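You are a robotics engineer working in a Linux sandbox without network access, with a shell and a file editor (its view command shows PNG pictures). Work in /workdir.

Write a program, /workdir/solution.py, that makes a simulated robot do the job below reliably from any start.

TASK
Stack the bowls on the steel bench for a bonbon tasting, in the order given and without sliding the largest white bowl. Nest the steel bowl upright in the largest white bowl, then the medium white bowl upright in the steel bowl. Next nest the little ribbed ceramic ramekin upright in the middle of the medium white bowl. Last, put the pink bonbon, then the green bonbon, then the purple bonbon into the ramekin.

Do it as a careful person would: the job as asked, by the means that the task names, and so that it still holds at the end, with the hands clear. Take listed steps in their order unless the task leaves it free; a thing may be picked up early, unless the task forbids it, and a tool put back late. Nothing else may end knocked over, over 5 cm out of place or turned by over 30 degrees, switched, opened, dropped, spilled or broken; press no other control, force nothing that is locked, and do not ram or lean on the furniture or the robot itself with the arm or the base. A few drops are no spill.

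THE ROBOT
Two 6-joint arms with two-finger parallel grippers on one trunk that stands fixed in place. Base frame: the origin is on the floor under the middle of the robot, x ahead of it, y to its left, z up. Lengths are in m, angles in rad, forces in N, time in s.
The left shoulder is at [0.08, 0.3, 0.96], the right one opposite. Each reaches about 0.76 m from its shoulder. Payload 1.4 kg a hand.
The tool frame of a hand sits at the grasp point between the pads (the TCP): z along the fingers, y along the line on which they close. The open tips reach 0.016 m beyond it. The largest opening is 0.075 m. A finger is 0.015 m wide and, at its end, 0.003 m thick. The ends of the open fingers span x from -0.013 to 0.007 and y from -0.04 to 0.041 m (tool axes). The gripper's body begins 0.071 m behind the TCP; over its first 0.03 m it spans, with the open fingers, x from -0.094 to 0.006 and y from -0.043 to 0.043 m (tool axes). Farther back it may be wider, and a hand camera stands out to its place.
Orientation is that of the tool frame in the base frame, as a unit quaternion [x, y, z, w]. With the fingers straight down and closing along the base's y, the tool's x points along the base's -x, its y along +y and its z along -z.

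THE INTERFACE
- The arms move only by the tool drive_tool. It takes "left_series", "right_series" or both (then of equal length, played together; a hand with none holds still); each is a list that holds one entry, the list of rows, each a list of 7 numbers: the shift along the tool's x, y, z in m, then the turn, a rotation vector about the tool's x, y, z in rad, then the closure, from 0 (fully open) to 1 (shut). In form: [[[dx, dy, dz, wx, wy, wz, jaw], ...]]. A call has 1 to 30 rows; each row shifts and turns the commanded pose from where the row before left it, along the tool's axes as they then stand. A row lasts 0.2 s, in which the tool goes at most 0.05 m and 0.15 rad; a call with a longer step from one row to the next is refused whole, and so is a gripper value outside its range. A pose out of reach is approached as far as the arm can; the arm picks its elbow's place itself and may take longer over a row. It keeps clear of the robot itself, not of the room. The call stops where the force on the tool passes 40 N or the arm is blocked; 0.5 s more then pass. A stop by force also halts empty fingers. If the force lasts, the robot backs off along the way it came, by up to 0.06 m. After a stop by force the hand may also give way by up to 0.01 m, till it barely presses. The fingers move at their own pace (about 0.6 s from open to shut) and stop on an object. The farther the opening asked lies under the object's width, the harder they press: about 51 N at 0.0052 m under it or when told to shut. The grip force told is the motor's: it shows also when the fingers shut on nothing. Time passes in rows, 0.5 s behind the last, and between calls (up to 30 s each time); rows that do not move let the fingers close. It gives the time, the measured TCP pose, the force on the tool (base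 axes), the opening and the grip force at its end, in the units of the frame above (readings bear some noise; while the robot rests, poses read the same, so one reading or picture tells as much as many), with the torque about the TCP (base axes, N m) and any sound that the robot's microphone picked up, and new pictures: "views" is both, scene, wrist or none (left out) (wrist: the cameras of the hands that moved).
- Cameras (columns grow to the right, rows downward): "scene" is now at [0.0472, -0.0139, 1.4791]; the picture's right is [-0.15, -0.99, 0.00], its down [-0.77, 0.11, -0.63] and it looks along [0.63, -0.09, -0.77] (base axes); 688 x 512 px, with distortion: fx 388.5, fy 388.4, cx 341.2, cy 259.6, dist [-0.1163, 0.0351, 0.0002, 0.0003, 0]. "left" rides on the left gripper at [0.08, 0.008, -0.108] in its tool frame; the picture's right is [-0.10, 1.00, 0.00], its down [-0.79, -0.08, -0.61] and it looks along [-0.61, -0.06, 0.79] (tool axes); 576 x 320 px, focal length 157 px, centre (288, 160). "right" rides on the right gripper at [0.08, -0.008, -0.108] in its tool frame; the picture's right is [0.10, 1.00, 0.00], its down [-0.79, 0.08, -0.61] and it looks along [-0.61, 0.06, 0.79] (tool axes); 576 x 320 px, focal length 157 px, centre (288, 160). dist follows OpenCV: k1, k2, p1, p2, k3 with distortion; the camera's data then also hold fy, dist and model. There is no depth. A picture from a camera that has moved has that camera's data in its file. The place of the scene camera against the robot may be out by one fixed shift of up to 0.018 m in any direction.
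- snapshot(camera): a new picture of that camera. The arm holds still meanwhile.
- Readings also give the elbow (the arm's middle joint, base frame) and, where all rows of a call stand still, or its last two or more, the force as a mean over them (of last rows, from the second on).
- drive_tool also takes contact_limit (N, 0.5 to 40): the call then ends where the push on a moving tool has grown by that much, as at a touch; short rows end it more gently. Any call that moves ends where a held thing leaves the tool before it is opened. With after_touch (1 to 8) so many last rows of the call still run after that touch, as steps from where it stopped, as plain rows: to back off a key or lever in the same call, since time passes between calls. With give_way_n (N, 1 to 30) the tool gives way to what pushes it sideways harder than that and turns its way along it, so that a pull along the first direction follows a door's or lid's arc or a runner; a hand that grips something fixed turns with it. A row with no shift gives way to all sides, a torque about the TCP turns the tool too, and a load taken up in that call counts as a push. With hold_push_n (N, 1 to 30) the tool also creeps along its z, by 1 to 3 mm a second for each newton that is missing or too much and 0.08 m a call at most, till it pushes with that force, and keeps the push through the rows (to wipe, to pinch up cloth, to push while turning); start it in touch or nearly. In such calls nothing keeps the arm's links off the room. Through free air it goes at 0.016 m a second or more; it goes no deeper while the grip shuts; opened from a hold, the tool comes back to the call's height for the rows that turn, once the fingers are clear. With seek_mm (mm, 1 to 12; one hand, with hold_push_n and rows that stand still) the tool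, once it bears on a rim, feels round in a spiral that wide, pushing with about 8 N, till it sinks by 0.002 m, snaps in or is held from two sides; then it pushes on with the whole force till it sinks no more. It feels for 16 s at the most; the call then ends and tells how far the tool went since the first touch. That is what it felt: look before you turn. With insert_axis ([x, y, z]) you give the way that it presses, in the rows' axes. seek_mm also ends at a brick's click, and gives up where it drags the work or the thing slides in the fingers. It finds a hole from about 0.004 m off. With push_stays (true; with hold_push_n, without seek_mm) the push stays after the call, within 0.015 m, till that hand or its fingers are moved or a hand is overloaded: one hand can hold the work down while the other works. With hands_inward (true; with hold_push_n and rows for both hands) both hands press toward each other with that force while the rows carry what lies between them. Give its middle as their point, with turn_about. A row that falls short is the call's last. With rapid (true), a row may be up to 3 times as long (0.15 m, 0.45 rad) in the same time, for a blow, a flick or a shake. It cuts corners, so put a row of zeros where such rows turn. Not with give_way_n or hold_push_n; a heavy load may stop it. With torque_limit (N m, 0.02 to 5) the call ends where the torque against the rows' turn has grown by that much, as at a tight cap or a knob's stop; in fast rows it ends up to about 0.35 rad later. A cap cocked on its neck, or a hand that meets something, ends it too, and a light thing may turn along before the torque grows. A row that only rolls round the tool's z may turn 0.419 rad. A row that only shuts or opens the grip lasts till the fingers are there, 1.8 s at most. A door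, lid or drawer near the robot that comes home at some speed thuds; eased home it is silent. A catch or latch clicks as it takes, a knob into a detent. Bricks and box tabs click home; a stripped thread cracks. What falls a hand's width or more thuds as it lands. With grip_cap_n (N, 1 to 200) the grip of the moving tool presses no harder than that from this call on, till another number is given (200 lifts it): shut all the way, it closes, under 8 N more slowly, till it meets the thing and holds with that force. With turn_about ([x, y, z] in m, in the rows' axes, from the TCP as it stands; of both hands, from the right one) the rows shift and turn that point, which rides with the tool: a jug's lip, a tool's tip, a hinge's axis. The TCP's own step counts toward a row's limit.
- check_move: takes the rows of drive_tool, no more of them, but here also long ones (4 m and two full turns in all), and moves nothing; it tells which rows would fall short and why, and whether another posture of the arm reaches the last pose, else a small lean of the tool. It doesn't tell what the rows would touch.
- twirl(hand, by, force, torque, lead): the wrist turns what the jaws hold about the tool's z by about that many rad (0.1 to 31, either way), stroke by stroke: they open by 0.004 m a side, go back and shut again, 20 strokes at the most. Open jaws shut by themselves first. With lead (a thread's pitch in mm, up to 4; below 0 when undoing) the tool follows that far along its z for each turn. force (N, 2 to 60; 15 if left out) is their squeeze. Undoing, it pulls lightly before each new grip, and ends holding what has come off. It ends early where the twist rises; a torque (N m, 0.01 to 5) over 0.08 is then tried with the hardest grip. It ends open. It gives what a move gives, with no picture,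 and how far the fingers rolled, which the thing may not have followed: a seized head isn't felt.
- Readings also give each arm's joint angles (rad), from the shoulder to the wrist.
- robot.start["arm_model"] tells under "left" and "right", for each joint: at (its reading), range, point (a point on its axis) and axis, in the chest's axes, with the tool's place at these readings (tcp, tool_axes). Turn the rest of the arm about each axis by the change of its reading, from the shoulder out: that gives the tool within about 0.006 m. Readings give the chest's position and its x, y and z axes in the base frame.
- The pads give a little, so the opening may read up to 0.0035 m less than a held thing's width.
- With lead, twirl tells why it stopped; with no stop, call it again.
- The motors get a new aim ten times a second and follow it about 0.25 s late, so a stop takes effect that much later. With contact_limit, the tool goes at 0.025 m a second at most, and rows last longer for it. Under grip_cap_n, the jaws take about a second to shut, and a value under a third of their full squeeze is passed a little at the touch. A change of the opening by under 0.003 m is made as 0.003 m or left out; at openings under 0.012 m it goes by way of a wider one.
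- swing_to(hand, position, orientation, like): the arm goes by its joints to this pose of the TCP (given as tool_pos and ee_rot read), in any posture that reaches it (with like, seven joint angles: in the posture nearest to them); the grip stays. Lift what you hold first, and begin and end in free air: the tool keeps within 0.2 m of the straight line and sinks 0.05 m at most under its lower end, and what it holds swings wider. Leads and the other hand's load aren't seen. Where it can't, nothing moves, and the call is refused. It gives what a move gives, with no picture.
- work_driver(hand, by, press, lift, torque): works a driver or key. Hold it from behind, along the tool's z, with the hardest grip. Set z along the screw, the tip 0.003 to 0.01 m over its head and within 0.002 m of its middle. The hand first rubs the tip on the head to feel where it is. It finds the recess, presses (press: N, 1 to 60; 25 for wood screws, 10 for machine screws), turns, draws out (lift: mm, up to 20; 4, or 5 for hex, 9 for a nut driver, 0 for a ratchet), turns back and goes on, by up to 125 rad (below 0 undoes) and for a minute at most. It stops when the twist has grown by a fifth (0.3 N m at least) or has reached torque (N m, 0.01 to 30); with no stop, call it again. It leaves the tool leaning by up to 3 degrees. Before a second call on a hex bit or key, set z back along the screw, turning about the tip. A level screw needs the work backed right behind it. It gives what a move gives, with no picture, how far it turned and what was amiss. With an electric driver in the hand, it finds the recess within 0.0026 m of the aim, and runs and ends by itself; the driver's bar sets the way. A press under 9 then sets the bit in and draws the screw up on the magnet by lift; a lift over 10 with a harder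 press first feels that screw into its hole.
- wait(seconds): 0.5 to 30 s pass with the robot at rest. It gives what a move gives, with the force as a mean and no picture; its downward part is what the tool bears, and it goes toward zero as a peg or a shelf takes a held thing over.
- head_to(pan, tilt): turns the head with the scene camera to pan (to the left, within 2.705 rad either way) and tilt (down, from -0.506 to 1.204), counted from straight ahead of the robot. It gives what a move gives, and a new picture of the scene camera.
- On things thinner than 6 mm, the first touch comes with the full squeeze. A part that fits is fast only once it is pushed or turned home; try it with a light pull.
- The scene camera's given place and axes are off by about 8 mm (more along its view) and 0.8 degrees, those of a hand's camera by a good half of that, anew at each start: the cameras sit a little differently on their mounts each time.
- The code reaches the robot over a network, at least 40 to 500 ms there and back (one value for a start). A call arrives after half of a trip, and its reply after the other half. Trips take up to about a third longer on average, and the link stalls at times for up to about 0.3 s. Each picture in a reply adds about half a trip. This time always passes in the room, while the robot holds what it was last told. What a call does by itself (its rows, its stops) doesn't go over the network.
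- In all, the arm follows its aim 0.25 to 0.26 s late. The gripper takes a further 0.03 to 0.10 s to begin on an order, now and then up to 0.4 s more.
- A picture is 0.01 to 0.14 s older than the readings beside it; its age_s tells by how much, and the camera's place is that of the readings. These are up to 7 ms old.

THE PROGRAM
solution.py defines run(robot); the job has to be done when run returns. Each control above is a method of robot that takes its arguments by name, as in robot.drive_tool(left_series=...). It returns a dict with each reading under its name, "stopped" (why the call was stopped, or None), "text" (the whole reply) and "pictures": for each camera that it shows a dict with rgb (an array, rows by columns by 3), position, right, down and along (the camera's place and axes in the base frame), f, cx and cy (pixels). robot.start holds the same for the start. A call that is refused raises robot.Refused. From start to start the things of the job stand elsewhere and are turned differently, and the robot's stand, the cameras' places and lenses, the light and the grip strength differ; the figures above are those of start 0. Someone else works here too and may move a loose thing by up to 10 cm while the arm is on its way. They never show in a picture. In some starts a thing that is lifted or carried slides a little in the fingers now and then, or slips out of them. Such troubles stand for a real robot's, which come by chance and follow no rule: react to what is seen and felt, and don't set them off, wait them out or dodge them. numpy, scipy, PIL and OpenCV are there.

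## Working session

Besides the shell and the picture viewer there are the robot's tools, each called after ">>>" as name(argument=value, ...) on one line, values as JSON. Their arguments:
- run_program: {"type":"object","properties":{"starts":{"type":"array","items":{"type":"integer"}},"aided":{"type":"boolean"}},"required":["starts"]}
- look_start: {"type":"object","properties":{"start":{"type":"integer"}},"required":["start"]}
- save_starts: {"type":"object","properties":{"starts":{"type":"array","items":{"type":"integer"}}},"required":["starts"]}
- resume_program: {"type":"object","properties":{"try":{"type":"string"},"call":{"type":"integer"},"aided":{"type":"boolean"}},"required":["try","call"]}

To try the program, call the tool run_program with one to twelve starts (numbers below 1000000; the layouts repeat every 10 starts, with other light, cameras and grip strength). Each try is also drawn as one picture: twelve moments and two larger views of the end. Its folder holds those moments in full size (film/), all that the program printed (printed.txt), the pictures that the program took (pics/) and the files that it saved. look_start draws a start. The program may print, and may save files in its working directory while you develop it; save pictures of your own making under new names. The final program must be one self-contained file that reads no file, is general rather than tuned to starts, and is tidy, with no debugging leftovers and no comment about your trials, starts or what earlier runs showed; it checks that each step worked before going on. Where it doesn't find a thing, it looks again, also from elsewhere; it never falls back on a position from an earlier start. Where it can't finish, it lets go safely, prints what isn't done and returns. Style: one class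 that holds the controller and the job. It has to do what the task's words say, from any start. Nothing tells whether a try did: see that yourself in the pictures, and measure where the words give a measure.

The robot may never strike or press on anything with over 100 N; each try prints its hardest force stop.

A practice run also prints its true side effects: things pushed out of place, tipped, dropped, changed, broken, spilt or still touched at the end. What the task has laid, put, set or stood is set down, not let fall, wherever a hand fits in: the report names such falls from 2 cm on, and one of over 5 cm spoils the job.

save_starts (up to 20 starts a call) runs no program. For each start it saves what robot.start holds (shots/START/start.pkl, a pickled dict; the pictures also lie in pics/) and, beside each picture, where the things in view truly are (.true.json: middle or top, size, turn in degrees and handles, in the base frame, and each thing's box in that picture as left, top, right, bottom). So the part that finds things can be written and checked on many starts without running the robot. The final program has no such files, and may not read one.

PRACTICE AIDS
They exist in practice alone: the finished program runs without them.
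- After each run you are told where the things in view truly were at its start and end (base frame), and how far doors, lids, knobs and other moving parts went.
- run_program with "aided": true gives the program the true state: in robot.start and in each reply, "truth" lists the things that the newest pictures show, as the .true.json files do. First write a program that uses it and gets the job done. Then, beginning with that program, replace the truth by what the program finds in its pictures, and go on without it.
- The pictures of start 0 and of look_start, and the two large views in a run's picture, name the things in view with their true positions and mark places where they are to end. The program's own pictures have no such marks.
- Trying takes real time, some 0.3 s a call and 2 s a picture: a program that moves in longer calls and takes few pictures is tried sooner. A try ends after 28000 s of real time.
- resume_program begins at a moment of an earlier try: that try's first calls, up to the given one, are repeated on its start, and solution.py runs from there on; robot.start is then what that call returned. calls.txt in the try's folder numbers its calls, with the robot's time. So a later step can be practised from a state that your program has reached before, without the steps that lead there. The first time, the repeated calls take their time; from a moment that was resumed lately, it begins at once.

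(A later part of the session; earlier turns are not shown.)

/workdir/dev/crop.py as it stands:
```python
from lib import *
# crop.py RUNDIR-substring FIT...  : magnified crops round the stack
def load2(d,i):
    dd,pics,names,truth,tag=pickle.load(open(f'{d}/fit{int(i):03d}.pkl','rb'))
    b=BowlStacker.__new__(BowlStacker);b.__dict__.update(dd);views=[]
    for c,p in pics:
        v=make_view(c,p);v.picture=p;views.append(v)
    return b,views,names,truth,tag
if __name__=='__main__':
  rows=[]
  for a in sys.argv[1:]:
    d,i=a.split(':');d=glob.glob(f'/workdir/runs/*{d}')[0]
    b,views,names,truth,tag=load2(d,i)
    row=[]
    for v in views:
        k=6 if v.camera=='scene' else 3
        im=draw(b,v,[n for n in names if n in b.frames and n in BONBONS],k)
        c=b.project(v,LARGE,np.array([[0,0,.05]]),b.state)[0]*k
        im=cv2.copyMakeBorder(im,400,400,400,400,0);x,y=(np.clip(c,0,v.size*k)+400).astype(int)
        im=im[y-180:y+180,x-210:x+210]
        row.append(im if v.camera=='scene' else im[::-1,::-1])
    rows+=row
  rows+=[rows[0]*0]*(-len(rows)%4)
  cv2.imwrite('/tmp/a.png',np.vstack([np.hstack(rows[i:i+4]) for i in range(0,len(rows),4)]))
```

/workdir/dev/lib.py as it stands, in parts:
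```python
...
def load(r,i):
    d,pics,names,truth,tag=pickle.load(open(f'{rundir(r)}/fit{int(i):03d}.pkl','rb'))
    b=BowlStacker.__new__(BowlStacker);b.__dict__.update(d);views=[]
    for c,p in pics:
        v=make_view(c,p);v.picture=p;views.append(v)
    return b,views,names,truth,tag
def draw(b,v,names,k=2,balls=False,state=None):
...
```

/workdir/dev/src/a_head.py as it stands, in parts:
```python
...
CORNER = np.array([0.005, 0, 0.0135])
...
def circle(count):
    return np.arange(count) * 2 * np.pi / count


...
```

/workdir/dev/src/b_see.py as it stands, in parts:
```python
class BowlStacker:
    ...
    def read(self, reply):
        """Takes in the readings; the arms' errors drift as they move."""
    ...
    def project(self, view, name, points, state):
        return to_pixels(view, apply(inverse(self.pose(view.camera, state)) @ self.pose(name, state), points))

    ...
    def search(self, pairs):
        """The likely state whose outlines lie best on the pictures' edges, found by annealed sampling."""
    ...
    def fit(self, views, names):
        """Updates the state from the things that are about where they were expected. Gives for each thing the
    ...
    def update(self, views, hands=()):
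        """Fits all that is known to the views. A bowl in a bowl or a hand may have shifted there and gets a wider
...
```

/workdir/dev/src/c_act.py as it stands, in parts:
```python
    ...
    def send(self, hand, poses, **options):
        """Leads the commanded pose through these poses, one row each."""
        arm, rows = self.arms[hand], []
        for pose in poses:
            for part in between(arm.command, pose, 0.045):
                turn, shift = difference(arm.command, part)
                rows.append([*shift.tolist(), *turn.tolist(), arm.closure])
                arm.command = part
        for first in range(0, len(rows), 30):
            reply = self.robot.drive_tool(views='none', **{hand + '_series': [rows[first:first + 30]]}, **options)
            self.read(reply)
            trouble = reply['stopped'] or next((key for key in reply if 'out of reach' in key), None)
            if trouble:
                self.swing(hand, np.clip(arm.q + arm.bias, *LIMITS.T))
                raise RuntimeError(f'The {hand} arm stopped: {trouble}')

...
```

```bash
cd /workdir/runs; for s in 0 1 2 3 4 5 6 7 8 9; do echo "== $s"; grep -E "TAKE|jaws . 0.0|!!|^[A-Z]" 010_start$s/printed.txt | cut -c1-130 | sed -e 's/; the commanded.*//' | grep -v "arm stopped" | grep -v "No grip" | awk '/TAKE/{printf "\n%s",$0;next}{printf " | %s",$0}' | sed -e 's/\[ *[0-9]* *[0-9]*s\] *//g' -e 's/jaws . 0.0 ->//g' -e 's/drive_tool//g' | grep -v -E "^$" | cut -c1-260; echo; done
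```

```text
== 0
TAKE right steel bowl pitch 46 |  2.5 F 50.9 moved [ 0.0 -0.4  0.6]
TAKE left medium white bowl pitch 60 |  3.4 F 51.1 moved [2.6 0.4 3.3]
TAKE left ramekin pitch 48 |  6.2 F 51.0 moved [-0.2  0.4  1.4]
TAKE right pink bonbon pitch 44 |  42.2 F 3.2 moved [-2.1  1.0 -0.4] | The right hand does not hold the pink bonbon.
TAKE right pink bonbon pitch 48 |  27.0 F 5.6 moved [-3.4  2.5 -0.4]
TAKE left green bonbon pitch 48 |  23.6 F 5.0 moved [-0.2 -0.5 -0.1]
TAKE right green bonbon pitch 44 |  27.3 F 3.9 moved [ 2.0 -3.9  0.4]
TAKE right purple bonbon pitch 48 |  24.2 F 4.2 moved [-0.1  0.9 -0.3]

== 1
TAKE right steel bowl pitch 57 |  4.6 F 56.9 moved [ 0.2  0.3 -2.3]
TAKE left medium white bowl pitch 64 |  4.1 F 56.3 moved [ 2.3 -0.1  2.0]
TAKE left ramekin pitch 60 |  6.4 F 56.9 moved [-0.8 -1.7  1.0]
TAKE right pink bonbon pitch 44 |  26.7 F 6.1 moved [ 3.1 -0.2 -0.5]
TAKE left green bonbon pitch 48 |  23.9 F 6.5 moved [-0.6 -2.6  0.1]
TAKE right green bonbon pitch 48 |  26.0 F 3.4 moved [-0.0  0.2 -0.4] | Not seen where expected: green bonbon.
TAKE right green bonbon pitch 48 | Not seen where expected: green bonbon. | The green bonbon was let go in the ramekin and shows nowhere else.
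TAKE left purple bonbon pitch 48 |  20.2 F 3.1 moved [ 0.6 -1.3  1.1] |    !! 352  stopped in row 3 (left hand): the held thing left the tool
TAKE left purple bonbon pitch 48 |  23.9 F 3.8 moved [-2.5 -3.0 -0.0] |    !! 388  stopped in row 4 (left hand): the held thing left the tool
TAKE left purple bonbon pitch 48 |  18.2 F 8.6 moved [ 0.2 -0.6  0.4] |    !! 412  stopped in row 3 (left hand): the held thing left the tool
TAKE left purple bonbon pitch 48 |  17.3 F 4.1 moved [ 3.2 -1.7  2.0] |    !! 434  stopped in row 3 (left hand): the held thing left the tool
TAKE left purple bonbon pitch 48 |  24.2 F 3.3 moved [ 1.0 -0.7  1.0] |    !! 456  stopped in row 3 (left hand): the held thing left the tool
TAKE left purple bonbon pitch 48 |  22.3 F 6.3 moved [ 0.8 -0.3  1.0] |    !! 480  stopped in row 3 (left hand): the held thing left the tool
TAKE left purple bonbon pitch 48 |  23.0 F 6.2 moved [-1.1  0.8  0.4] |    !! 509  stopped in row 3 (left hand): the held thing left the tool
TAKE left purple bonbon pitch 48 |  23.9 F 3.0 moved [ 2.4 -1.3  0.9] |    !! 530  stopped in row 3 (left hand): the held thing left the tool | Not done: the purple bonbon is not in the ramekin.

== 2
TAKE right steel bowl pitch 53 |  4.2 F 50.8 moved [-0.0 -0.4  0.5]
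TAKE left medium white bowl pitch 64 |  5.2 F 51.1 moved [ 0.5  0.1 -0.3]
TAKE left ramekin pitch 56 |  5.6 F 51.1 moved [ 1.1 -0.1 -0.0]
TAKE right pink bonbon pitch 48 |  26.7 F 3.8 moved [ 0.1  0.6 -0.1]
TAKE left green bonbon pitch 44 |  43.9 F 2.5 moved [-0.8 -0.3  0.3] | The left hand does not hold the green bonbon.
TAKE left green bonbon pitch 48 |  21.8 F 5.2 moved [ 0.4  0.1 -0.0]
TAKE right purple bonbon pitch 44 |  0.0 F 15.2 moved [ 0.6  1.8 -0.1] | The right hand does not hold the purple bonbon.
TAKE right purple bonbon pitch 44 |  40.7 F 4.0 moved [-1.9  1.5 -0.1] | The right hand does not hold the purple bonbon.
TAKE right purple bonbon pitch 44 |  18.7 F 3.6 moved [3.3 2.1 1.8] |    !! 302  stopped in row 3 (right hand): the held thing left the tool
TAKE right purple bonbon pitch 44 |  0.0 F 23.0 moved [-2.1 -0.7  1.6] | The right hand does not hold the purple bonbon.
TAKE right purple bonbon pitch 44 |  26.3 F 3.7 moved [0.5 0.8 0.9] | Not seen where expected: purple bonbon. | The purple bonbon was let go in the ramekin and shows nowhere else.

== 3
TAKE right steel bowl pitch 46 |  2.4 F 53.3 moved [ 1.9 -0.6 -0.1]
TAKE left medium white bowl pitch 60 |  3.3 F 53.1 moved [3.8 0.0 3.5]
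TAKE left ramekin pitch 52 |  6.3 F 53.8 moved [ 0.2  0.3 -1.2]
TAKE right pink bonbon pitch 48 |  27.6 F 6.9 moved [-1.5  1.1 -0.4]
TAKE left green bonbon pitch 48 |  26.4 F 4.9 moved [-0.7 -1.0 -0.4]
TAKE right purple bonbon pitch 44 |  21.6 F 0.1 moved [-0.3  3.3  1.1] | The right hand does not hold the purple bonbon.
TAKE right purple bonbon pitch 44 |  24.3 F 2.7 moved [-2.2  2.7  0.6] | The right hand does not hold the purple bonbon.
TAKE right purple bonbon pitch 48 |  0.0 F 42.0 moved [1.4 3.3 4.3] | The right hand does not hold the purple bonbon.
TAKE right purple bonbon pitch 48 |  14.7 F 3.0 moved [2.4 3.0 2.3] |    !! 302  stopped in row 3 (right hand): the held thing left the tool
TAKE right purple bonbon pitch 48 |    !! 324  None {'heard': 'thud, thud'} |  0.0 F 25.1 moved [1.8 2.4 1.7] | The right hand does not hold the purple bonbon. | Not found: purple bonbon. | Not done: the purple bonbon is not in the ramekin.

== 4
TAKE right steel bowl pitch 50 |  4.1 F 57.6 moved [ 1.0 -0.7  0.6]
TAKE left medium white bowl pitch 64 |  4.1 F 57.4 moved [ 0.3 -1.8  1.7]
TAKE left ramekin pitch 60 |  6.3 F 58.5 moved [ 0.5  0.3 -0.0]
TAKE right ramekin pitch 60 |  6.7 F 58.1 moved [ 0.1  0.4 -0.4]
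TAKE right pink bonbon pitch 48 |  40.3 F 3.5 moved [-2.2  1.8 -0.4] | The right hand does not hold the pink bonbon.
TAKE right pink bonbon pitch 48 |  40.7 F 3.0 moved [-1.9  2.4 -0.4] | The right hand does not hold the pink bonbon.
TAKE right pink bonbon pitch 48 |  42.9 F 3.3 moved [-0.7  1.8 -0.3] | The right hand does not hold the pink bonbon.
TAKE right pink bonbon pitch 48 |  41.4 F 3.2 moved [-1.2  1.9 -0.3] | The right hand does not hold the pink bonbon.
TAKE right pink bonbon pitch 48 |  39.6 F 2.6 moved [-2.5  2.7 -0.4] | The right hand does not hold the pink bonbon.
TAKE right pink bonbon pitch 48 |  33.7 F 3.3 moved [-1.6  2.3 -0.2]
TAKE right green bonbon pitch 40 |  27.8 F 3.4 moved [-1.6  1.1 -0.1] |    !! 423  stopped in row 5 (right hand): the held thing left the tool
TAKE right green bonbon pitch 44 |  25.2 F 6.9 moved [2.9 2.2 1.8]
TAKE right purple bonbon pitch 48 |  27.4 F 7.0 moved [-0.2 -0.8 -0.2] |    !! 491  stopped in row 5 (right hand): the held thing left the tool | Not done: the purple bonbon is not in the ramekin.

== 5
TAKE right steel bowl pitch 46 | Not seen where expected: steel bowl.
TAKE right steel bowl pitch 57 |  3.9 F 59.2 moved [ 1.5 -0.2 -1.8] |    !! 37  stopped in row 5 (right hand): the held thing left the tool
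TAKE right steel bowl pitch 53 |  2.6 F 59.2 moved [ 2.4 -0.9 -1.6]
TAKE left medium white bowl pitch 64 |  4.1 F 59.0 moved [ 1.4 -0.6  2.0] |    !! 108  stopped in row 5 (left hand): the held thing left the tool
TAKE right medium white bowl pitch 64 |  3.6 F 59.4 moved [2.6 1.5 2.0] |    !! 131  stopped in row 5 (right hand): the held thing left the tool
TAKE left ramekin pitch 60 |  6.5 F 58.9 moved [-0.2  0.4 -0.3] | Not seen where expected: medium white bowl, ramekin.
TAKE right medium white bowl pitch 49 |  6.8 F 58.8 moved [1.5 1.1 0.1] | Not seen where expected: large white bowl, steel bowl, ramekin. | Not seen where expected: large white bowl. | Not seen where expected: pink bonbon. | Not seen where expected: large whit

== 6
TAKE right steel bowl pitch 57 |  4.6 F 51.8 moved [0.8 0.0 1.0]
TAKE left medium white bowl pitch 56 |  4.2 F 52.3 moved [1.6 0.0 0.4]
TAKE left ramekin pitch 52 |  6.0 F 52.2 moved [-0.5  0.1 -1.8]
TAKE right pink bonbon pitch 48 |  27.2 F 5.7 moved [-0.1  0.1 -0.1]
TAKE left green bonbon pitch 48 |  41.8 F 3.1 moved [-0.8 -0.3  0.4] | The left hand does not hold the green bonbon.
TAKE left green bonbon pitch 44 |  20.0 F 2.7 moved [-5.8 -7.2  0.2]
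TAKE right purple bonbon pitch 48 |  14.4 F 11.5 moved [1.7 1.4 1.9] | The right hand does not hold the purple bonbon. |    !! 294  stopped in row 2 (right hand): the held thing left the tool
TAKE right purple bonbon pitch 48 |  18.2 F 1.8 moved [1.4 2.3 1.1] |    !! 315  stopped in row 3 (right hand): the held thing left the tool
TAKE right purple bonbon pitch 48 |  18.4 F 2.0 moved [2.7 3.4 3.3] |    !! 337  stopped in row 3 (right hand): the held thing left the tool
TAKE right purple bonbon pitch 48 |  18.0 F 2.2 moved [3.3 3.1 3.8] | Not seen where expected: purple bonbon. | The purple bonbon was let go in the ramekin and shows nowhere else.

== 7
TAKE right steel bowl pitch 57 |  2.4 F 56.1 moved [2.4 0.9 0.9]
TAKE left medium white bowl pitch 64 |  2.4 F 55.9 moved [3.6 0.2 3.6]
TAKE left ramekin pitch 60 |  7.3 F 56.2 moved [ 0.9 -0.2 -1.6]
TAKE right pink bonbon pitch 48 |  36.7 F 2.4 moved [ 0.8 -0.2 -0.1]
TAKE left green bonbon pitch 48 |  24.5 F 6.3 moved [ 0.1  0.0 -0.0]
TAKE right green bonbon pitch 48 |  26.2 F 4.3 moved [-1.3  0.1 -0.2]
TAKE right purple bonbon pitch 48 |  15.0 F 2.7 moved [3.5 3.0 3.0] |    !! 305  stopped in row 4 (right hand): the held thing left the tool
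TAKE right purple bonbon pitch 48 |  0.3 F 0.2 moved [2.7 4.4 4.6] | The right hand does not hold the purple bonbon. |    !! 329  None {'heard': 'thud'} |    !! 330  None {'heard': 'thud'} | Not found: purple bonbon. | Not found: purple bonbon. | Not done: the

== 8
TAKE right steel bowl pitch 57 |  4.2 F 59.7 moved [-0.1  0.3 -0.1] |    !! 28  stopped in row 12 (right hand): the held thing left the tool
TAKE left medium white bowl pitch 64 |  3.2 F 59.8 moved [1.1 0.3 1.1]
TAKE left ramekin pitch 60 |  5.6 F 60.1 moved [1.2 0.6 0.5]
TAKE right ramekin pitch 60 |  7.0 F 60.4 moved [ 0.3 -0.2 -1.0]
TAKE right pink bonbon pitch 44 |  35.6 F 5.6 moved [ 2.5 -0.2 -0.1] |    !! 202  stopped in row 3 (right hand): the held thing left the tool |    !! 203 swing_to stopped (right hand): the held thing left the tool
TAKE left green bonbon pitch 48 |  24.4 F 5.7 moved [-0.0  0.8  0.1] |    !! 228  stopped in row 11 (left hand): the held thing left the tool
TAKE right green bonbon pitch 44 | Not seen where expected: green bonbon. | Not found: green bonbon.
TAKE right green bonbon pitch 44 | Not seen where expected: green bonbon. | Not found: green bonbon. | Not done: the green bonbon is not in the ramekin. | Not done: the purple bonbon is not in the ramekin.

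== 9
TAKE right steel bowl pitch 50 |  3.4 F 50.1 moved [ 1.7 -0.5  1.0]
TAKE right medium white bowl pitch 64 |  3.4 F 50.2 moved [0.6 0.5 1.0]
TAKE left ramekin pitch 60 |  6.1 F 50.1 moved [ 0.5 -0.0  0.3]
TAKE right ramekin pitch 48 |  6.3 F 50.1 moved [ 0.4 -0.4  0.1]
TAKE right pink bonbon pitch 48 |  27.1 F 4.3 moved [-0.8  1.2 -0.1]
TAKE left green bonbon pitch 48 |  22.1 F 6.0 moved [ 0.2 -1.2  0.0]
TAKE right green bonbon pitch 48 |  23.8 F 6.7 moved [0.1 1.3 0.3]
TAKE right purple bonbon pitch 48 |  11.1 F 12.4 moved [1.6 5.3 4.3] | The right hand does not hold the purple bonbon. |    !! 324  stopped in row 1 (right hand): the held thing left the tool
TAKE right purple bonbon pitch 48 |    !! 353  stopped in row 1 (right hand): the held thing left the tool | Not found: purple bonbon.
TAKE right green bonbon pitch 44 | Not seen where expected: green bonbon.
TAKE right green bonbon pitch 44 | Not seen where expected: green bonbon.
TAKE right green bonbon pitch 48 | Not seen where expected: green bonbon. | Not found: purple bonbon. | Not done: the purple bonbon is not in the ramekin.
```

```bash
cd /workdir/runs; grep -n -A22 "TAKE right pink" 010_start8/printed.txt | cut -c1-200 | head -40; python - <<'E'
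import pickle
L=pickle.load(open('/workdir/runs/010_start8/log.pkl','rb'))
for i in range(198,222):
    n,kw,r=L[i]
    if 'time' in r and 'right_opening' in r: print(i+1,n,r['time'],r['right_opening'],r['right_gripper_force'],kw.get('grip_cap_n'),[round(x[6],2) for x in kw.get('right_series',[[]])[0]][-1:],r['right_tool_pos'])
print(L[201][2]['text'][:600])
E
```

```text
117:[157   261s] TAKE right pink bonbon pitch 44
118-[158   265s]     jaws r 50.0 -> 49.6 F 0.1 moved [ 0.5 -0.4  1.6]
119-[159   269s]     move r to [ 556.3 -270.2  982.3] miss [-0.1  1.9  4.0] 0.6deg lean 0 calls 1 bias [ -2   4 -10  10  -1  -4]
120-[161   269s]   fit34 lar 95/74 ste 92/- med 85/78 ram 84/- pin 100/100 gre 100/- pur 100/- | pin err [ 2.7 -1.3  0.1] tilt 0/0 rel [ -84.0 -163.0  -36.0] lar [646.0 -88.0]
121-[163   274s]     move r to [ 560.3 -263.7  943.2] miss [ 0.6 -1.2  0.0] 0.2deg lean 0 calls 2 bias [ 0  3 -6  8  0  2]
122-[165   274s]   fit35 lar 96/- ste 89/- med 87/- ram 89/- pin 100/100 gre 100/- pur 100/- | pin err [ 2.7 -1.1  0.1] tilt 0/0 rel [ -84.0 -163.0  -36.0] lar [646.0 -88.0]
123-[169   281s]     move r to [ 562.9 -257.9  913.8] miss [ 0.5 -1.3  2.7] 0.5deg lean 0 calls 4 bias [ 9  7  5  1 10  2]
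124-[171   281s]   fit36 lar 96/- ste 86/- med 88/- ram 86/- pin 0x/100 gre 100/- pur 100/- | pin err [ 2.6 -1.1  0.1] tilt 0/0 rel [ -84.0 -163.0  -36.0] lar [646.0 -88.0]
125-[175   288s]     move r to [ 562.8 -257.8  913.8] miss [ 1.1 -1.1  3.7] 0.8deg lean 0 calls 4 bias [11 17 21  0  3  5]
126-[177   288s]   fit37 lar 97/- ste 89/- med 92/- ram 81/- pin 0x/100 gre 100/- pur 100/- | pin err [ 2.6 -1.0  0.1] tilt 0/0 rel [ -84.0 -163.0  -36.0] lar [646.0 -88.0]
127-[181   296s]     move r to [ 562.8 -257.8  913.8] miss [ 0.9 -1.0  3.7] 0.8deg lean 0 calls 4 bias [14 33 21 12  1  5]
128-[183   296s]   fit38 lar 96/- ste 91/- med 90/- ram 81/- pin 0x/100 gre 100/- pur 100/- | pin err [ 2.6 -1.0  0.1] tilt 0/0 rel [ -84.0 -163.0  -36.0] lar [646.0 -88.0]
129-[184   303s]     jaws r 0.0 -> 35.6 F 5.6 moved [ 2.5 -0.2 -0.1]
130-[186   307s]     move r to [ 566.4 -259.1  952.5] miss [ -3.3   3.0 -13.8] 2.2deg lean 0 calls 2 bias [ 7  5 -2  7  0  1]
131-[188   307s]   fit39 lar 94/64 ste 87/- med 90/- ram 84/- pin 100/100 gre 100/- pur 100/- | pin err [ 0.9 -7.0  3.3] tilt 3/0 rel [ -84.0 -157.0  -17.0] lar [646.0 -88.0]
132-[188   307s] LAY right pink bonbon ramekin
133-[188   307s]   release cost 6.1 at [ 9.0 18.0  8.2] tilt 7
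134-[189   313s]     move r to [ 651.1  -77.5 1015.8] miss [-3.1  1.7 -4.1] 0.7deg lean 0 calls 1 bias [  5  10 -14  10   0   2]
135-[191   313s]   fit40 lar 92/75 ste 91/52 med 76/72 ram 75/56 pin -/100 gre 100/- pur 100/- | pin err [-2.7 -4.4 -1.7] tilt 11/12 rel [ 9.0 17.0 59.0] lar [646.0 -88.0]
136-[191   313s]   release cost 6.6 at [ 9.0 18.0  8.6] tilt 7
137-[193   317s]     move r to [ 650.8  -77.5 1011.1] miss [-0.1 -0.5 -2.4] 0.4deg lean 6 calls 2 bias [  4   7 -19   9   0   4]
138-[196   322s]     move r to [651.0 -77.4 992.1] miss [ 0.1  0.2 -4.2] 0.4deg lean 3 calls 3 bias [  3   0 -23  11  -1   2]
139-[198   322s]   fit41 lar 94/72 ste 88/60 med 77/78 ram 73/- gre 100/- pur 100/- | pin err [-4.9 -5.6 -1.8] tilt 10/11 rel [13.0 19.0 38.0] lar [646.0 -88.0]
199 drive_tool 325.0 0.0284 2.6 None [1.0] [0.6565, -0.079, 0.9898]
200 drive_tool 326.3 0.0284 3.1 None [1.0] [0.656, -0.0789, 0.988]
201 drive_tool 328.2 0.0282 2.1 None [1.0] [0.6569, -0.0786, 0.9695]
202 drive_tool 331.1 0.0116 0.0 None [1.0] [0.6557, -0.0805, 0.9535]
203 swing_to 332.1 0.0 0.0 None [] [0.6557, -0.0808, 0.9537]
204 drive_tool 333.5 0.0 0.1 None [1.0] [0.6565, -0.0818, 0.9549]
205 drive_tool 334.9 0.01 0.1 200 [0.87] [0.6562, -0.0819, 0.9556]
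206 drive_tool 337.4 0.01 0.2 None [0.87] [0.6451, -0.0866, 0.9888]
207 drive_tool 344.3 0.01 0.1 None [0.87] [0.2809, -0.5179, 1.0917]
208 drive_tool 346.1 0.01 0.1 None [0.87] [0.2486, -0.5553, 1.0915]
210 drive_tool 349.2 0.01 0.1 200 [] [0.2486, -0.5553, 1.0916]
211 drive_tool 355.1 0.01 0.0 None [] [0.2485, -0.5555, 1.0917]
214 drive_tool 359.0 0.01 0.1 None [] [0.2484, -0.5556, 1.0918]
215 drive_tool 360.4 0.01 0.0 None [] [0.2484, -0.5557, 1.0918]
218 drive_tool 364.2 0.01 0.0 None [] [0.2484, -0.5557, 1.0919]
219 drive_tool 365.5 0.01 0.2 None [] [0.2484, -0.5557, 1.0919]
220 drive_tool 366.9 0.01 0.1 None [] [0.2484, -0.5558, 1.0919]
time: 331.1
left_tool_pos: [0.2569, 0.5486, 1.1042]
left_ee_rot: [-0.393, 0.878, 0.105, 0.251]
left_ft_force: [-0.5, -0.3, -0.2]
left_ft_torque: [0.01, 0.02, 0.0]
left_opening: 0.0132
left_gripper_force: 0.1
left_joint angles: [-0.92, -0.07, 0.0, 1.436, 1.227, 1.517, -0.063]
left_elbow: [0.061, 0.3011, 1.2231]
right_tool_pos: [0.6557, -0.0805, 0.9535]
right_ee_rot: [-0.325, 0.849, 0.14, 0.394]
right_ft_force: [-8.5, -2.2, -2.4]
right_ft_torque: [-0.02, -0.04, -0.02]
right_opening: 0.0116
right_gripper_force: 0.0
right_joint angles: [0.293, 0.993, 0.0, 0.651, 0.677, 1.262, -0.302]
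right_elbow: 
```

```bash
cd /workdir/runs; python - <<'E'
import pickle
L=pickle.load(open('/workdir/runs/010_start8/log.pkl','rb'))
for i in list(range(175,210)):
    n,kw,r=L[i]
    t=[o for o in r.get('truth',[]) if 'heart' in o['name']]
    print(i+1,n,r.get('time'),r.get('right_opening'),r.get('right_gripper_force'),r.get('right_tool_pos'),r.get('right_ft_force'),[(o['centre'],o.get('tilt'),o.get('turn'),o['size']) for o in t] if n=='snapshot' else '')
print([o for o in L[196][2]['truth'] if 'heart' in o['name']])
E
tail -3 010_start8/calls.txt; grep -v -E "^\[" 010_start8/printed.txt | head -20
```

```text
176 snapshot None None None None None [([0.562, -0.251, 0.907], 0, None, [0.032, 0.029, 0.015])]
177 snapshot None None None None None [([0.562, -0.251, 0.907], 0, None, [0.032, 0.029, 0.015])]
178 drive_tool 291.6 0.0496 0.0 [0.5617, -0.2585, 0.9131] [-3.4, -1.0, 5.5] 
179 drive_tool 293.0 0.0496 0.0 [0.5615, -0.2584, 0.9127] [-9.0, -0.6, 4.5] 
180 drive_tool 294.4 0.0496 0.1 [0.5615, -0.2583, 0.9129] [-4.2, -2.3, 6.3] 
181 drive_tool 295.7 0.0496 0.0 [0.5614, -0.2584, 0.9129] [-3.6, -1.7, 7.4] 
182 snapshot None None None None None [([0.562, -0.251, 0.907], 0, None, [0.032, 0.029, 0.015])]
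183 snapshot None None None None None [([0.562, -0.251, 0.907], 0, None, [0.032, 0.029, 0.015])]
184 drive_tool 303.4 0.0356 5.6 [0.5639, -0.2587, 0.9127] [-3.8, -2.0, 7.2] 
185 drive_tool 305.3 0.0284 3.9 [0.5547, -0.253, 0.9229] [-6.6, 0.6, -1.7] 
186 drive_tool 307.0 0.0284 3.3 [0.5606, -0.2557, 0.9341] [-0.1, 0.3, -2.6] 
187 snapshot None None None None None [([0.562, -0.245, 0.926], 0, None, [0.032, 0.029, 0.015])]
188 snapshot None None None None None [([0.562, -0.245, 0.926], 0, None, [0.032, 0.029, 0.015])]
189 drive_tool 312.6 0.0284 2.8 [0.6517, -0.0837, 1.0] [-7.0, -2.3, -1.1] 
190 snapshot None None None None None [([0.655, -0.072, 1.002], 12, None, [0.032, 0.029, 0.015])]
191 snapshot None None None None None [([0.655, -0.071, 1.002], 12, None, [0.032, 0.029, 0.015])]
192 drive_tool 316.0 0.0284 3.1 [0.6542, -0.08, 0.9991] [-3.1, -0.9, -0.9] 
193 drive_tool 317.3 0.0284 2.7 [0.6548, -0.0813, 1.0011] [-1.9, -0.9, -1.4] 
194 drive_tool 318.9 0.0284 2.5 [0.6549, -0.0805, 0.9819] [-2.2, -1.0, -0.3] 
195 drive_tool 320.2 0.0284 3.0 [0.6552, -0.0801, 0.9804] [4.1, 1.0, -0.7] 
196 drive_tool 321.6 0.0284 2.8 [0.655, -0.0806, 0.9802] [5.3, 2.0, 0.7] 
197 snapshot None None None None None [([0.659, -0.069, 0.981], 11, None, [0.032, 0.029, 0.015])]
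198 snapshot None None None None None [([0.659, -0.069, 0.981], 11, None, [0.032, 0.029, 0.015])]
199 drive_tool 325.0 0.0284 2.6 [0.6565, -0.079, 0.9898] [2.0, -0.1, -0.3] 
200 drive_tool 326.3 0.0284 3.1 [0.656, -0.0789, 0.988] [-2.7, -1.2, -1.6] 
201 drive_tool 328.2 0.0282 2.1 [0.6569, -0.0786, 0.9695] [-5.3, -1.5, 0.1] 
202 drive_tool 331.1 0.0116 0.0 [0.6557, -0.0805, 0.9535] [-8.5, -2.2, -2.4] 
203 swing_to 332.1 0.0 0.0 [0.6557, -0.0808, 0.9537] [-0.7, -0.5, 0.0] 
204 drive_tool 333.5 0.0 0.1 [0.6565, -0.0818, 0.9549] [-6.3, -1.2, -0.9] 
205 drive_tool 334.9 0.01 0.1 [0.6562, -0.0819, 0.9556] [-1.1, 0.6, -0.6] 
206 drive_tool 337.4 0.01 0.2 [0.6451, -0.0866, 0.9888] [1.2, 1.9, -1.5] 
207 drive_tool 344.3 0.01 0.1 [0.2809, -0.5179, 1.0917] [-0.8, 2.8, -3.5] 
208 drive_tool 346.1 0.01 0.1 [0.2486, -0.5553, 1.0915] [-1.2, 2.0, -2.8] 
209 snapshot None None None None None [([0.662, -0.07, 0.936], 0, None, [0.032, 0.029, 0.015])]
210 drive_tool 349.2 0.01 0.1 [0.2486, -0.5553, 1.0916] [-1.0, 1.1, -2.1] 
[{'name': 'heart bonbon', 'centre': [0.659, -0.069, 0.981], 'size': [0.032, 0.029, 0.015], 'yaw': -125.0, 'tilt': 11, 'foot_top_z': [0.969, 0.992]}]
327 598.6 s snapshot
328 606.4 s drive_tool
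329 607.8 s drive_tool
   !! 28 drive_tool stopped in row 12 (right hand): the held thing left the tool; the commanded pose is now the measured one {}
The right arm stopped: stopped in row 12 (right hand): the held thing left the tool; the commanded pose is now the measured one
   !! 202 drive_tool stopped in row 3 (right hand): the held thing left the tool; the commanded pose is now the measured one {}
   !! 203 swing_to stopped (right hand): the held thing left the tool; the commanded pose is now the measured one {}
The right arm stopped: stopped in row 3 (right hand): the held thing left the tool; the commanded pose is now the measured one
   !! 228 drive_tool stopped in row 11 (left hand): the held thing left the tool; the commanded pose is now the measured one {'heard': 'thud, thud'}
The left arm stopped: stopped in row 11 (left hand): the held thing left the tool; the commanded pose is now the measured one
Not seen where expected: green bonbon.
Not found: green bonbon.
Not seen where expected: green bonbon.
Not found: green bonbon.
Not done: the green bonbon is not in the ramekin.
Not done: the purple bonbon is not in the ramekin.
real 2013 cpu 52 robot 608
```

View /workdir/runs/010_start8/film.png

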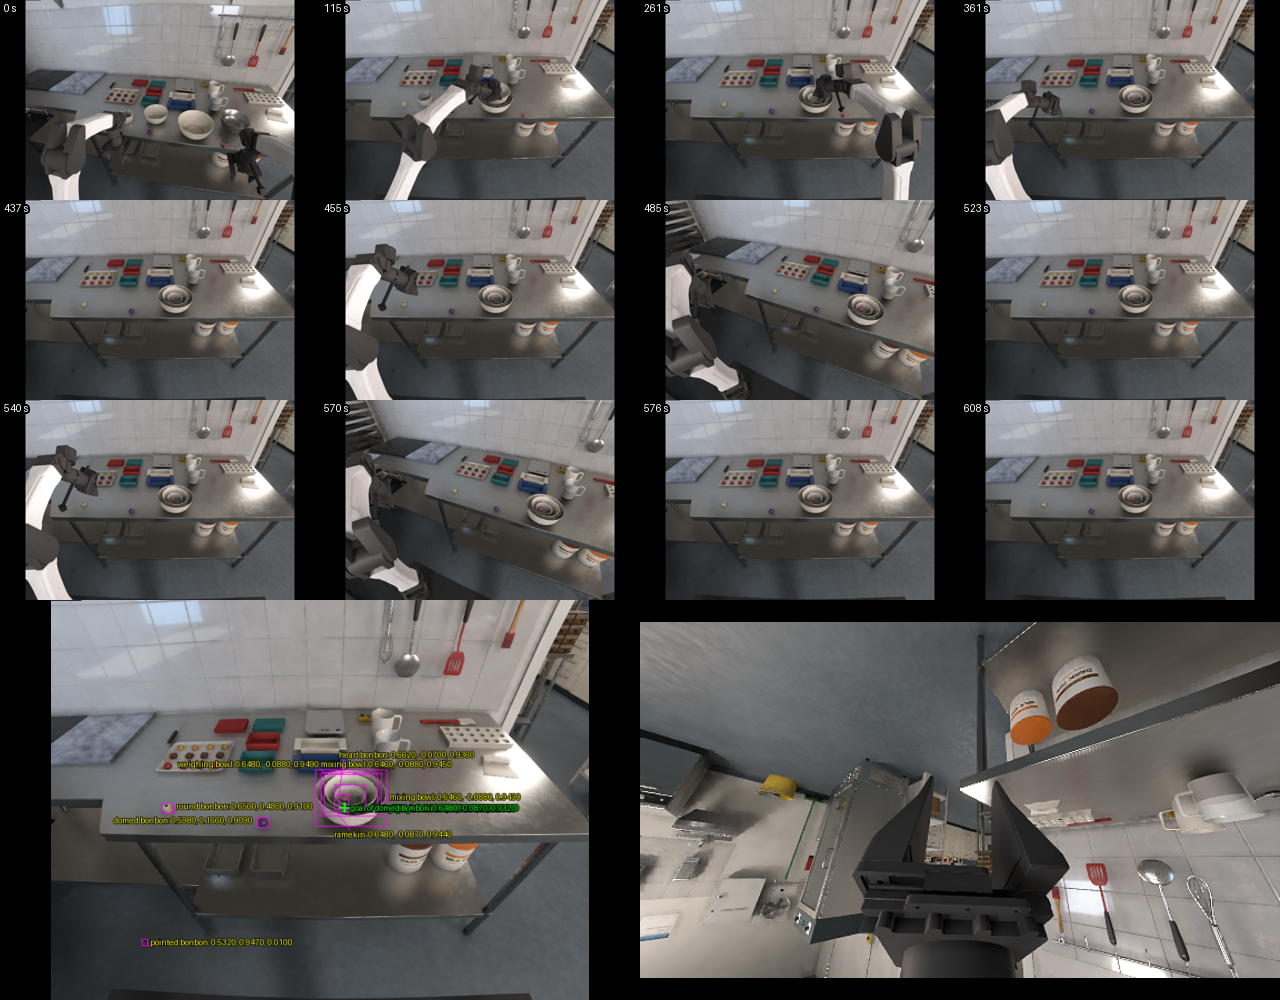

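```bash
cd /workdir/runs; for s in 0 1 2 3 4 6 7 8 9; do python - $s <<'E'
import sys,re
L=open(f'010_start{sys.argv[1]}/printed.txt').read().split('\n')
out=[]
for i,l in enumerate(L):
    if 'TAKE' in l: name=l.split('TAKE ')[1];i0=i
    m=re.search(r'jaws . 0.0 -> ([\d.]+) F ([\d.]+)',l)
    if m and 'bonbon' in name:
        f=re.search(r'fit(\d+)',L[i-1] if 'fit' in L[i-1] else L[i-2]).group(1)
        mv=[x for x in L[i0:i] if 'move' in x and 'jaws' not in x][2:]
        miss=re.search(r'miss \[(.*?)\]',mv[-1]).group(1).split();b=re.search(r'bias \[(.*?)\]',mv[-1]).group(1).split()
        out.append(f"{name.split()[0][0]}-{name.split()[1][:3]} f{f} n{len(mv)} z{miss[2]} b{b[1]},{b[2]} ->{m.group(1)}")
print(sys.argv[1],' | '.join(out))
E
done
```

```text
0 r-pin f33 n3 z3.4 b30,16 ->42.2 | r-pin f39 n3 z2.6 b13,17 ->27.0 | l-gre f48 n2 z2.0 b12,7 ->23.6 | r-gre f58 n3 z0.7 b16,17 ->27.3 | r-pur f66 n1 z1.4 b-4,17 ->24.2
1 r-pin f34 n3 z4.7 b42,17 ->26.7 | l-gre f44 n3 z1.8 b16,9 ->23.9 | r-gre f52 n1 z2.1 b-3,12 ->26.0 | l-pur f71 n1 z2.0 b-3,7 ->20.2 | l-pur f78 n3 z2.6 b13,16 ->23.9 | l-pur f83 n1 z1.4 b2,6 ->18.2 | l-pur f88 n1 z1.1 b1,-1 ->17.3 | l-pur f93 n1 z-0.6 b-3,2 ->24.2 | l-pur f98 n1 z1.4 b1,3 ->22.3 | l-pur f104 n2 z1.7 b1,9 ->23.0 | l-pur f109 n1 z0.7 b2,-3 ->23.9
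2 r-pin f31 n1 z1.4 b2,6 ->26.7 | l-gre f39 n1 z1.0 b4,2 ->43.9 | l-gre f43 n1 z1.7 b-1,4 ->21.8 | r-pur f51 n1 z1.7 b1,6 ->0.0 | r-pur f56 n1 z0.9 b-1,3 ->40.7 | r-pur f60 n1 z1.8 b-1,12 ->18.7 | r-pur f66 n2 z0.3 b1,-2 ->0.0 | r-pur f71 n1 z0.7 b-4,8 ->26.3
3 r-pin f31 n1 z2.1 b0,7 ->27.6 | l-gre f39 n1 z1.3 b4,-5 ->26.4 | r-pur f47 n1 z1.0 b9,-17 ->21.6 | r-pur f52 n1 z0.4 b-1,1 ->24.3 | r-pur f57 n1 z1.3 b0,14 ->0.0 | r-pur f62 n1 z1.2 b4,7 ->14.7 | r-pur f67 n1 z-0.5 b5,-6 ->0.0
4 r-pin f41 n3 z3.0 b26,17 ->40.3 | r-pin f47 n3 z3.3 b32,23 ->40.7 | r-pin f53 n3 z3.6 b39,19 ->42.9 | r-pin f59 n3 z3.5 b47,17 ->41.4 | r-pin f65 n3 z3.3 b22,21 ->39.6 | r-pin f71 n3 z3.1 b32,14 ->33.7 | r-gre f81 n3 z2.1 b27,-11 ->27.8 | r-gre f87 n1 z0.9 b1,11 ->25.2 | r-pur f96 n2 z1.4 b15,-6 ->27.4
6 r-pin f33 n3 z2.8 b17,9 ->27.2 | l-gre f41 n1 z0.7 b5,3 ->41.8 | l-gre f47 n3 z1.6 b17,16 ->20.0 | r-pur f55 n1 z2.0 b8,-10 ->14.4 | r-pur f60 n1 z0.7 b-6,14 ->18.2 | r-pur f65 n1 z0.9 b3,-2 ->18.4 | r-pur f70 n1 z-0.6 b4,2 ->18.0
7 r-pin f32 n3 z4.6 b42,25 ->36.7 | l-gre f40 n1 z1.2 b5,4 ->24.5 | r-gre f48 n1 z1.3 b-1,7 ->26.2 | r-pur f57 n2 z1.7 b3,19 ->15.0 | r-pur f62 n1 z1.9 b5,6 ->0.3
8 r-pin f38 n3 z3.7 b33,21 ->35.6 | l-gre f46 n1 z1.3 b-6,15 ->24.4
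9 r-pin f38 n1 z1.9 b4,-4 ->27.1 | l-gre f48 n3 z1.9 b16,6 ->22.1 | r-gre f56 n1 z1.1 b1,-8 ->23.8 | r-pur f64 n1 z1.4 b-1,4 ->11.1
```

```bash
cd /workdir/dev; cat > crop3.py <<'E'
from crop import *
# crop3.py RUN:FIT... hand view round the fingertips after the fit; FITs ending in p: without fit
rows=[]
for a in sys.argv[1:]:
    d,i=a.split(':');d=glob.glob(f'/workdir/runs/*{d}')[0]
    b,views,names,truth,tag=load2(d,i.rstrip('pn'));v=views[-1];h=v.camera.split()[0]
    if 'p' not in i: b.update(views)
    k=4
    im=draw(b,v,[] if 'n' in i else [n for n in names if n in b.frames and n==tag]+[h],k)
    c=b.project(v,h,np.array([[0,0,0.0]]),b.state)[0]*k
    if 'n' not in i:
      for s in (1,-1):
        p=b.project(v,h,(CORNER+s*Y*b.arms[h].opening/2)[None],b.state)[0];cv2.circle(im,tuple(np.rint((p+.5)*k-.5).astype(int).tolist()),3,(255,0,0),1)
    im=cv2.copyMakeBorder(im,400,400,400,400,0);x,y=(np.clip(c,0,v.size*k)+400).astype(int)
    im=im[y-130:y+130,x-200:x+200]
    im=(255*(im/255)**.6).astype(np.uint8)[::-1,::-1].copy();cv2.putText(im,a,(3,14),0,.5,(255,255,255),1)
    rows.append(im)
rows+=[rows[0]*0]*(-len(rows)%4)
cv2.imwrite('/tmp/a.png',np.vstack([np.hstack(rows[i:i+4]) for i in range(0,len(rows),4)]))
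E
python crop3.py 010_start1:71 010_start1:78 010_start1:109 010_start4:96 010_start6:55 010_start6:70 010_start3:57 010_start2:51 010_start4:41 010_start7:32 010_start0:58 010_start2:43
```

```text
(no output)
```

View /tmp/a.png

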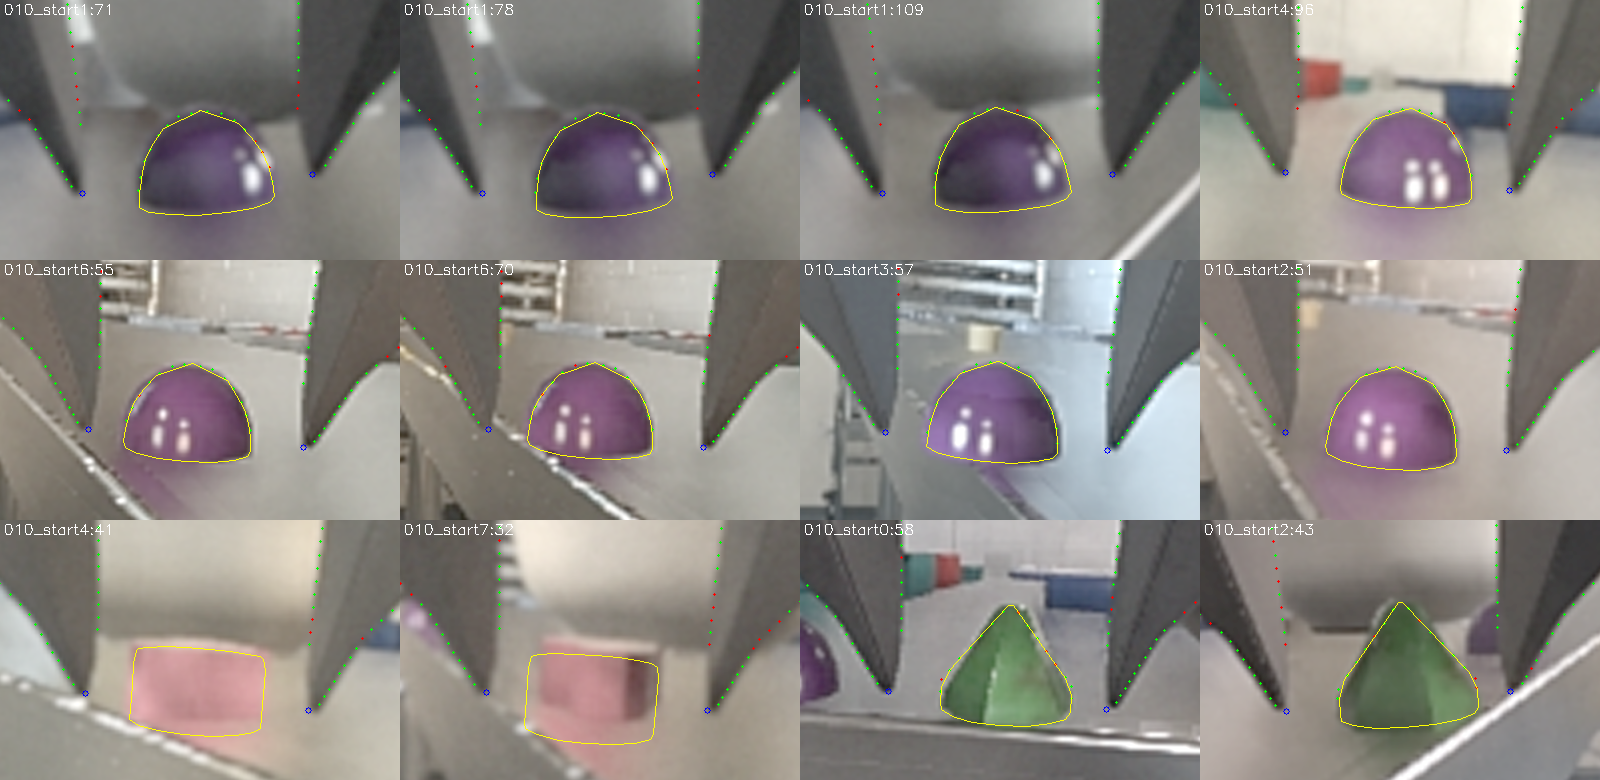

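```bash
cd /workdir/dev; python crop3.py 010_start6:71n 010_start0:67n 010_start2:72n 010_start0:59n 010_start0:49n 010_start2:44n 010_start9:49n 010_start7:33n; python - <<'E'
import pickle
for s,a,z in ((6,352,364),(3,236,246),(9,320,326),(7,300,306),(1,347,353)):
    L=pickle.load(open(f'/workdir/runs/010_start{s}/log.pkl','rb'));h='left' if s==1 else 'right'
    print(s,[(i+1,L[i][2]['time'],round(L[i][2][h+'_opening']*1e3,1),L[i][2][h+'_gripper_force']) for i in range(a,z) if h+'_opening' in L[i][2]])
L=pickle.load(open(f'/workdir/runs/010_start6/log.pkl','rb'))
print([o for o in L[372][2]['truth'] if 'bonbon' in o['name']])
E
```

```text
6 [(354, 523.7, 50.0, 0.0), (355, 524.8, 50.0, 0.1), (356, 525.8, 50.0, 0.2), (359, 529.0, 18.0, 2.2), (360, 530.6, 17.0, 4.3), (361, 531.6, 17.0, 4.5), (364, 536.0, 17.2, 4.3)]
3 [(237, 349.3, 21.6, 0.1), (238, 350.9, 0.0, 0.1), (239, 351.9, 0.0, 0.1), (240, 352.9, 0.0, 0.1), (241, 354.0, 9.9, 0.0), (242, 356.0, 9.9, 0.0), (243, 362.6, 9.9, 0.0), (244, 368.2, 9.9, 0.1), (246, 371.8, 50.1, 0.1)]
9 [(323, 438.1, 11.1, 12.4), (324, 439.1, 0.0, 38.3), (325, 440.0, 0.0, 38.5), (326, 441.1, 0.0, 38.8)]
7 [(301, 399.1, 50.4, 0.1), (304, 402.9, 15.0, 2.7), (305, 404.9, 0.0, 21.4), (306, 405.7, 0.0, 21.1)]
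1 [(348, 558.5, 49.9, 0.8), (351, 563.1, 20.2, 3.1), (352, 564.8, 0.0, 41.2), (353, 565.8, 0.0, 43.5)]
[{'name': 'heart bonbon', 'centre': [0.65, 0.004, 0.936], 'size': [0.032, 0.029, 0.015], 'yaw': -16.0, 'tilt': 0, 'foot_top_z': [0.929, 0.944]}, {'name': 'pointed bonbon', 'centre': [0.65, -0.024, 0.947], 'size': [0.031, 0.031, 0.024], 'yaw': -176.0, 'tilt': 41, 'foot_top_z': [0.925, 0.969]}, {'name': 'domed bonbon', 'centre': [0.62, -0.016, 0.993], 'size': [0.031, 0.031, 0.019], 'yaw': 152.0, 'tilt': 0, 'foot_top_z': [0.983, 1.002]}, {'name': 'round bonbon', 'centre': [0.6, 0.53, 0.91], 'size': [0.027, 0.027, 0.02], 'yaw': 0.0, 'tilt': 0, 'foot_top_z': [0.9, 0.92]}]
```

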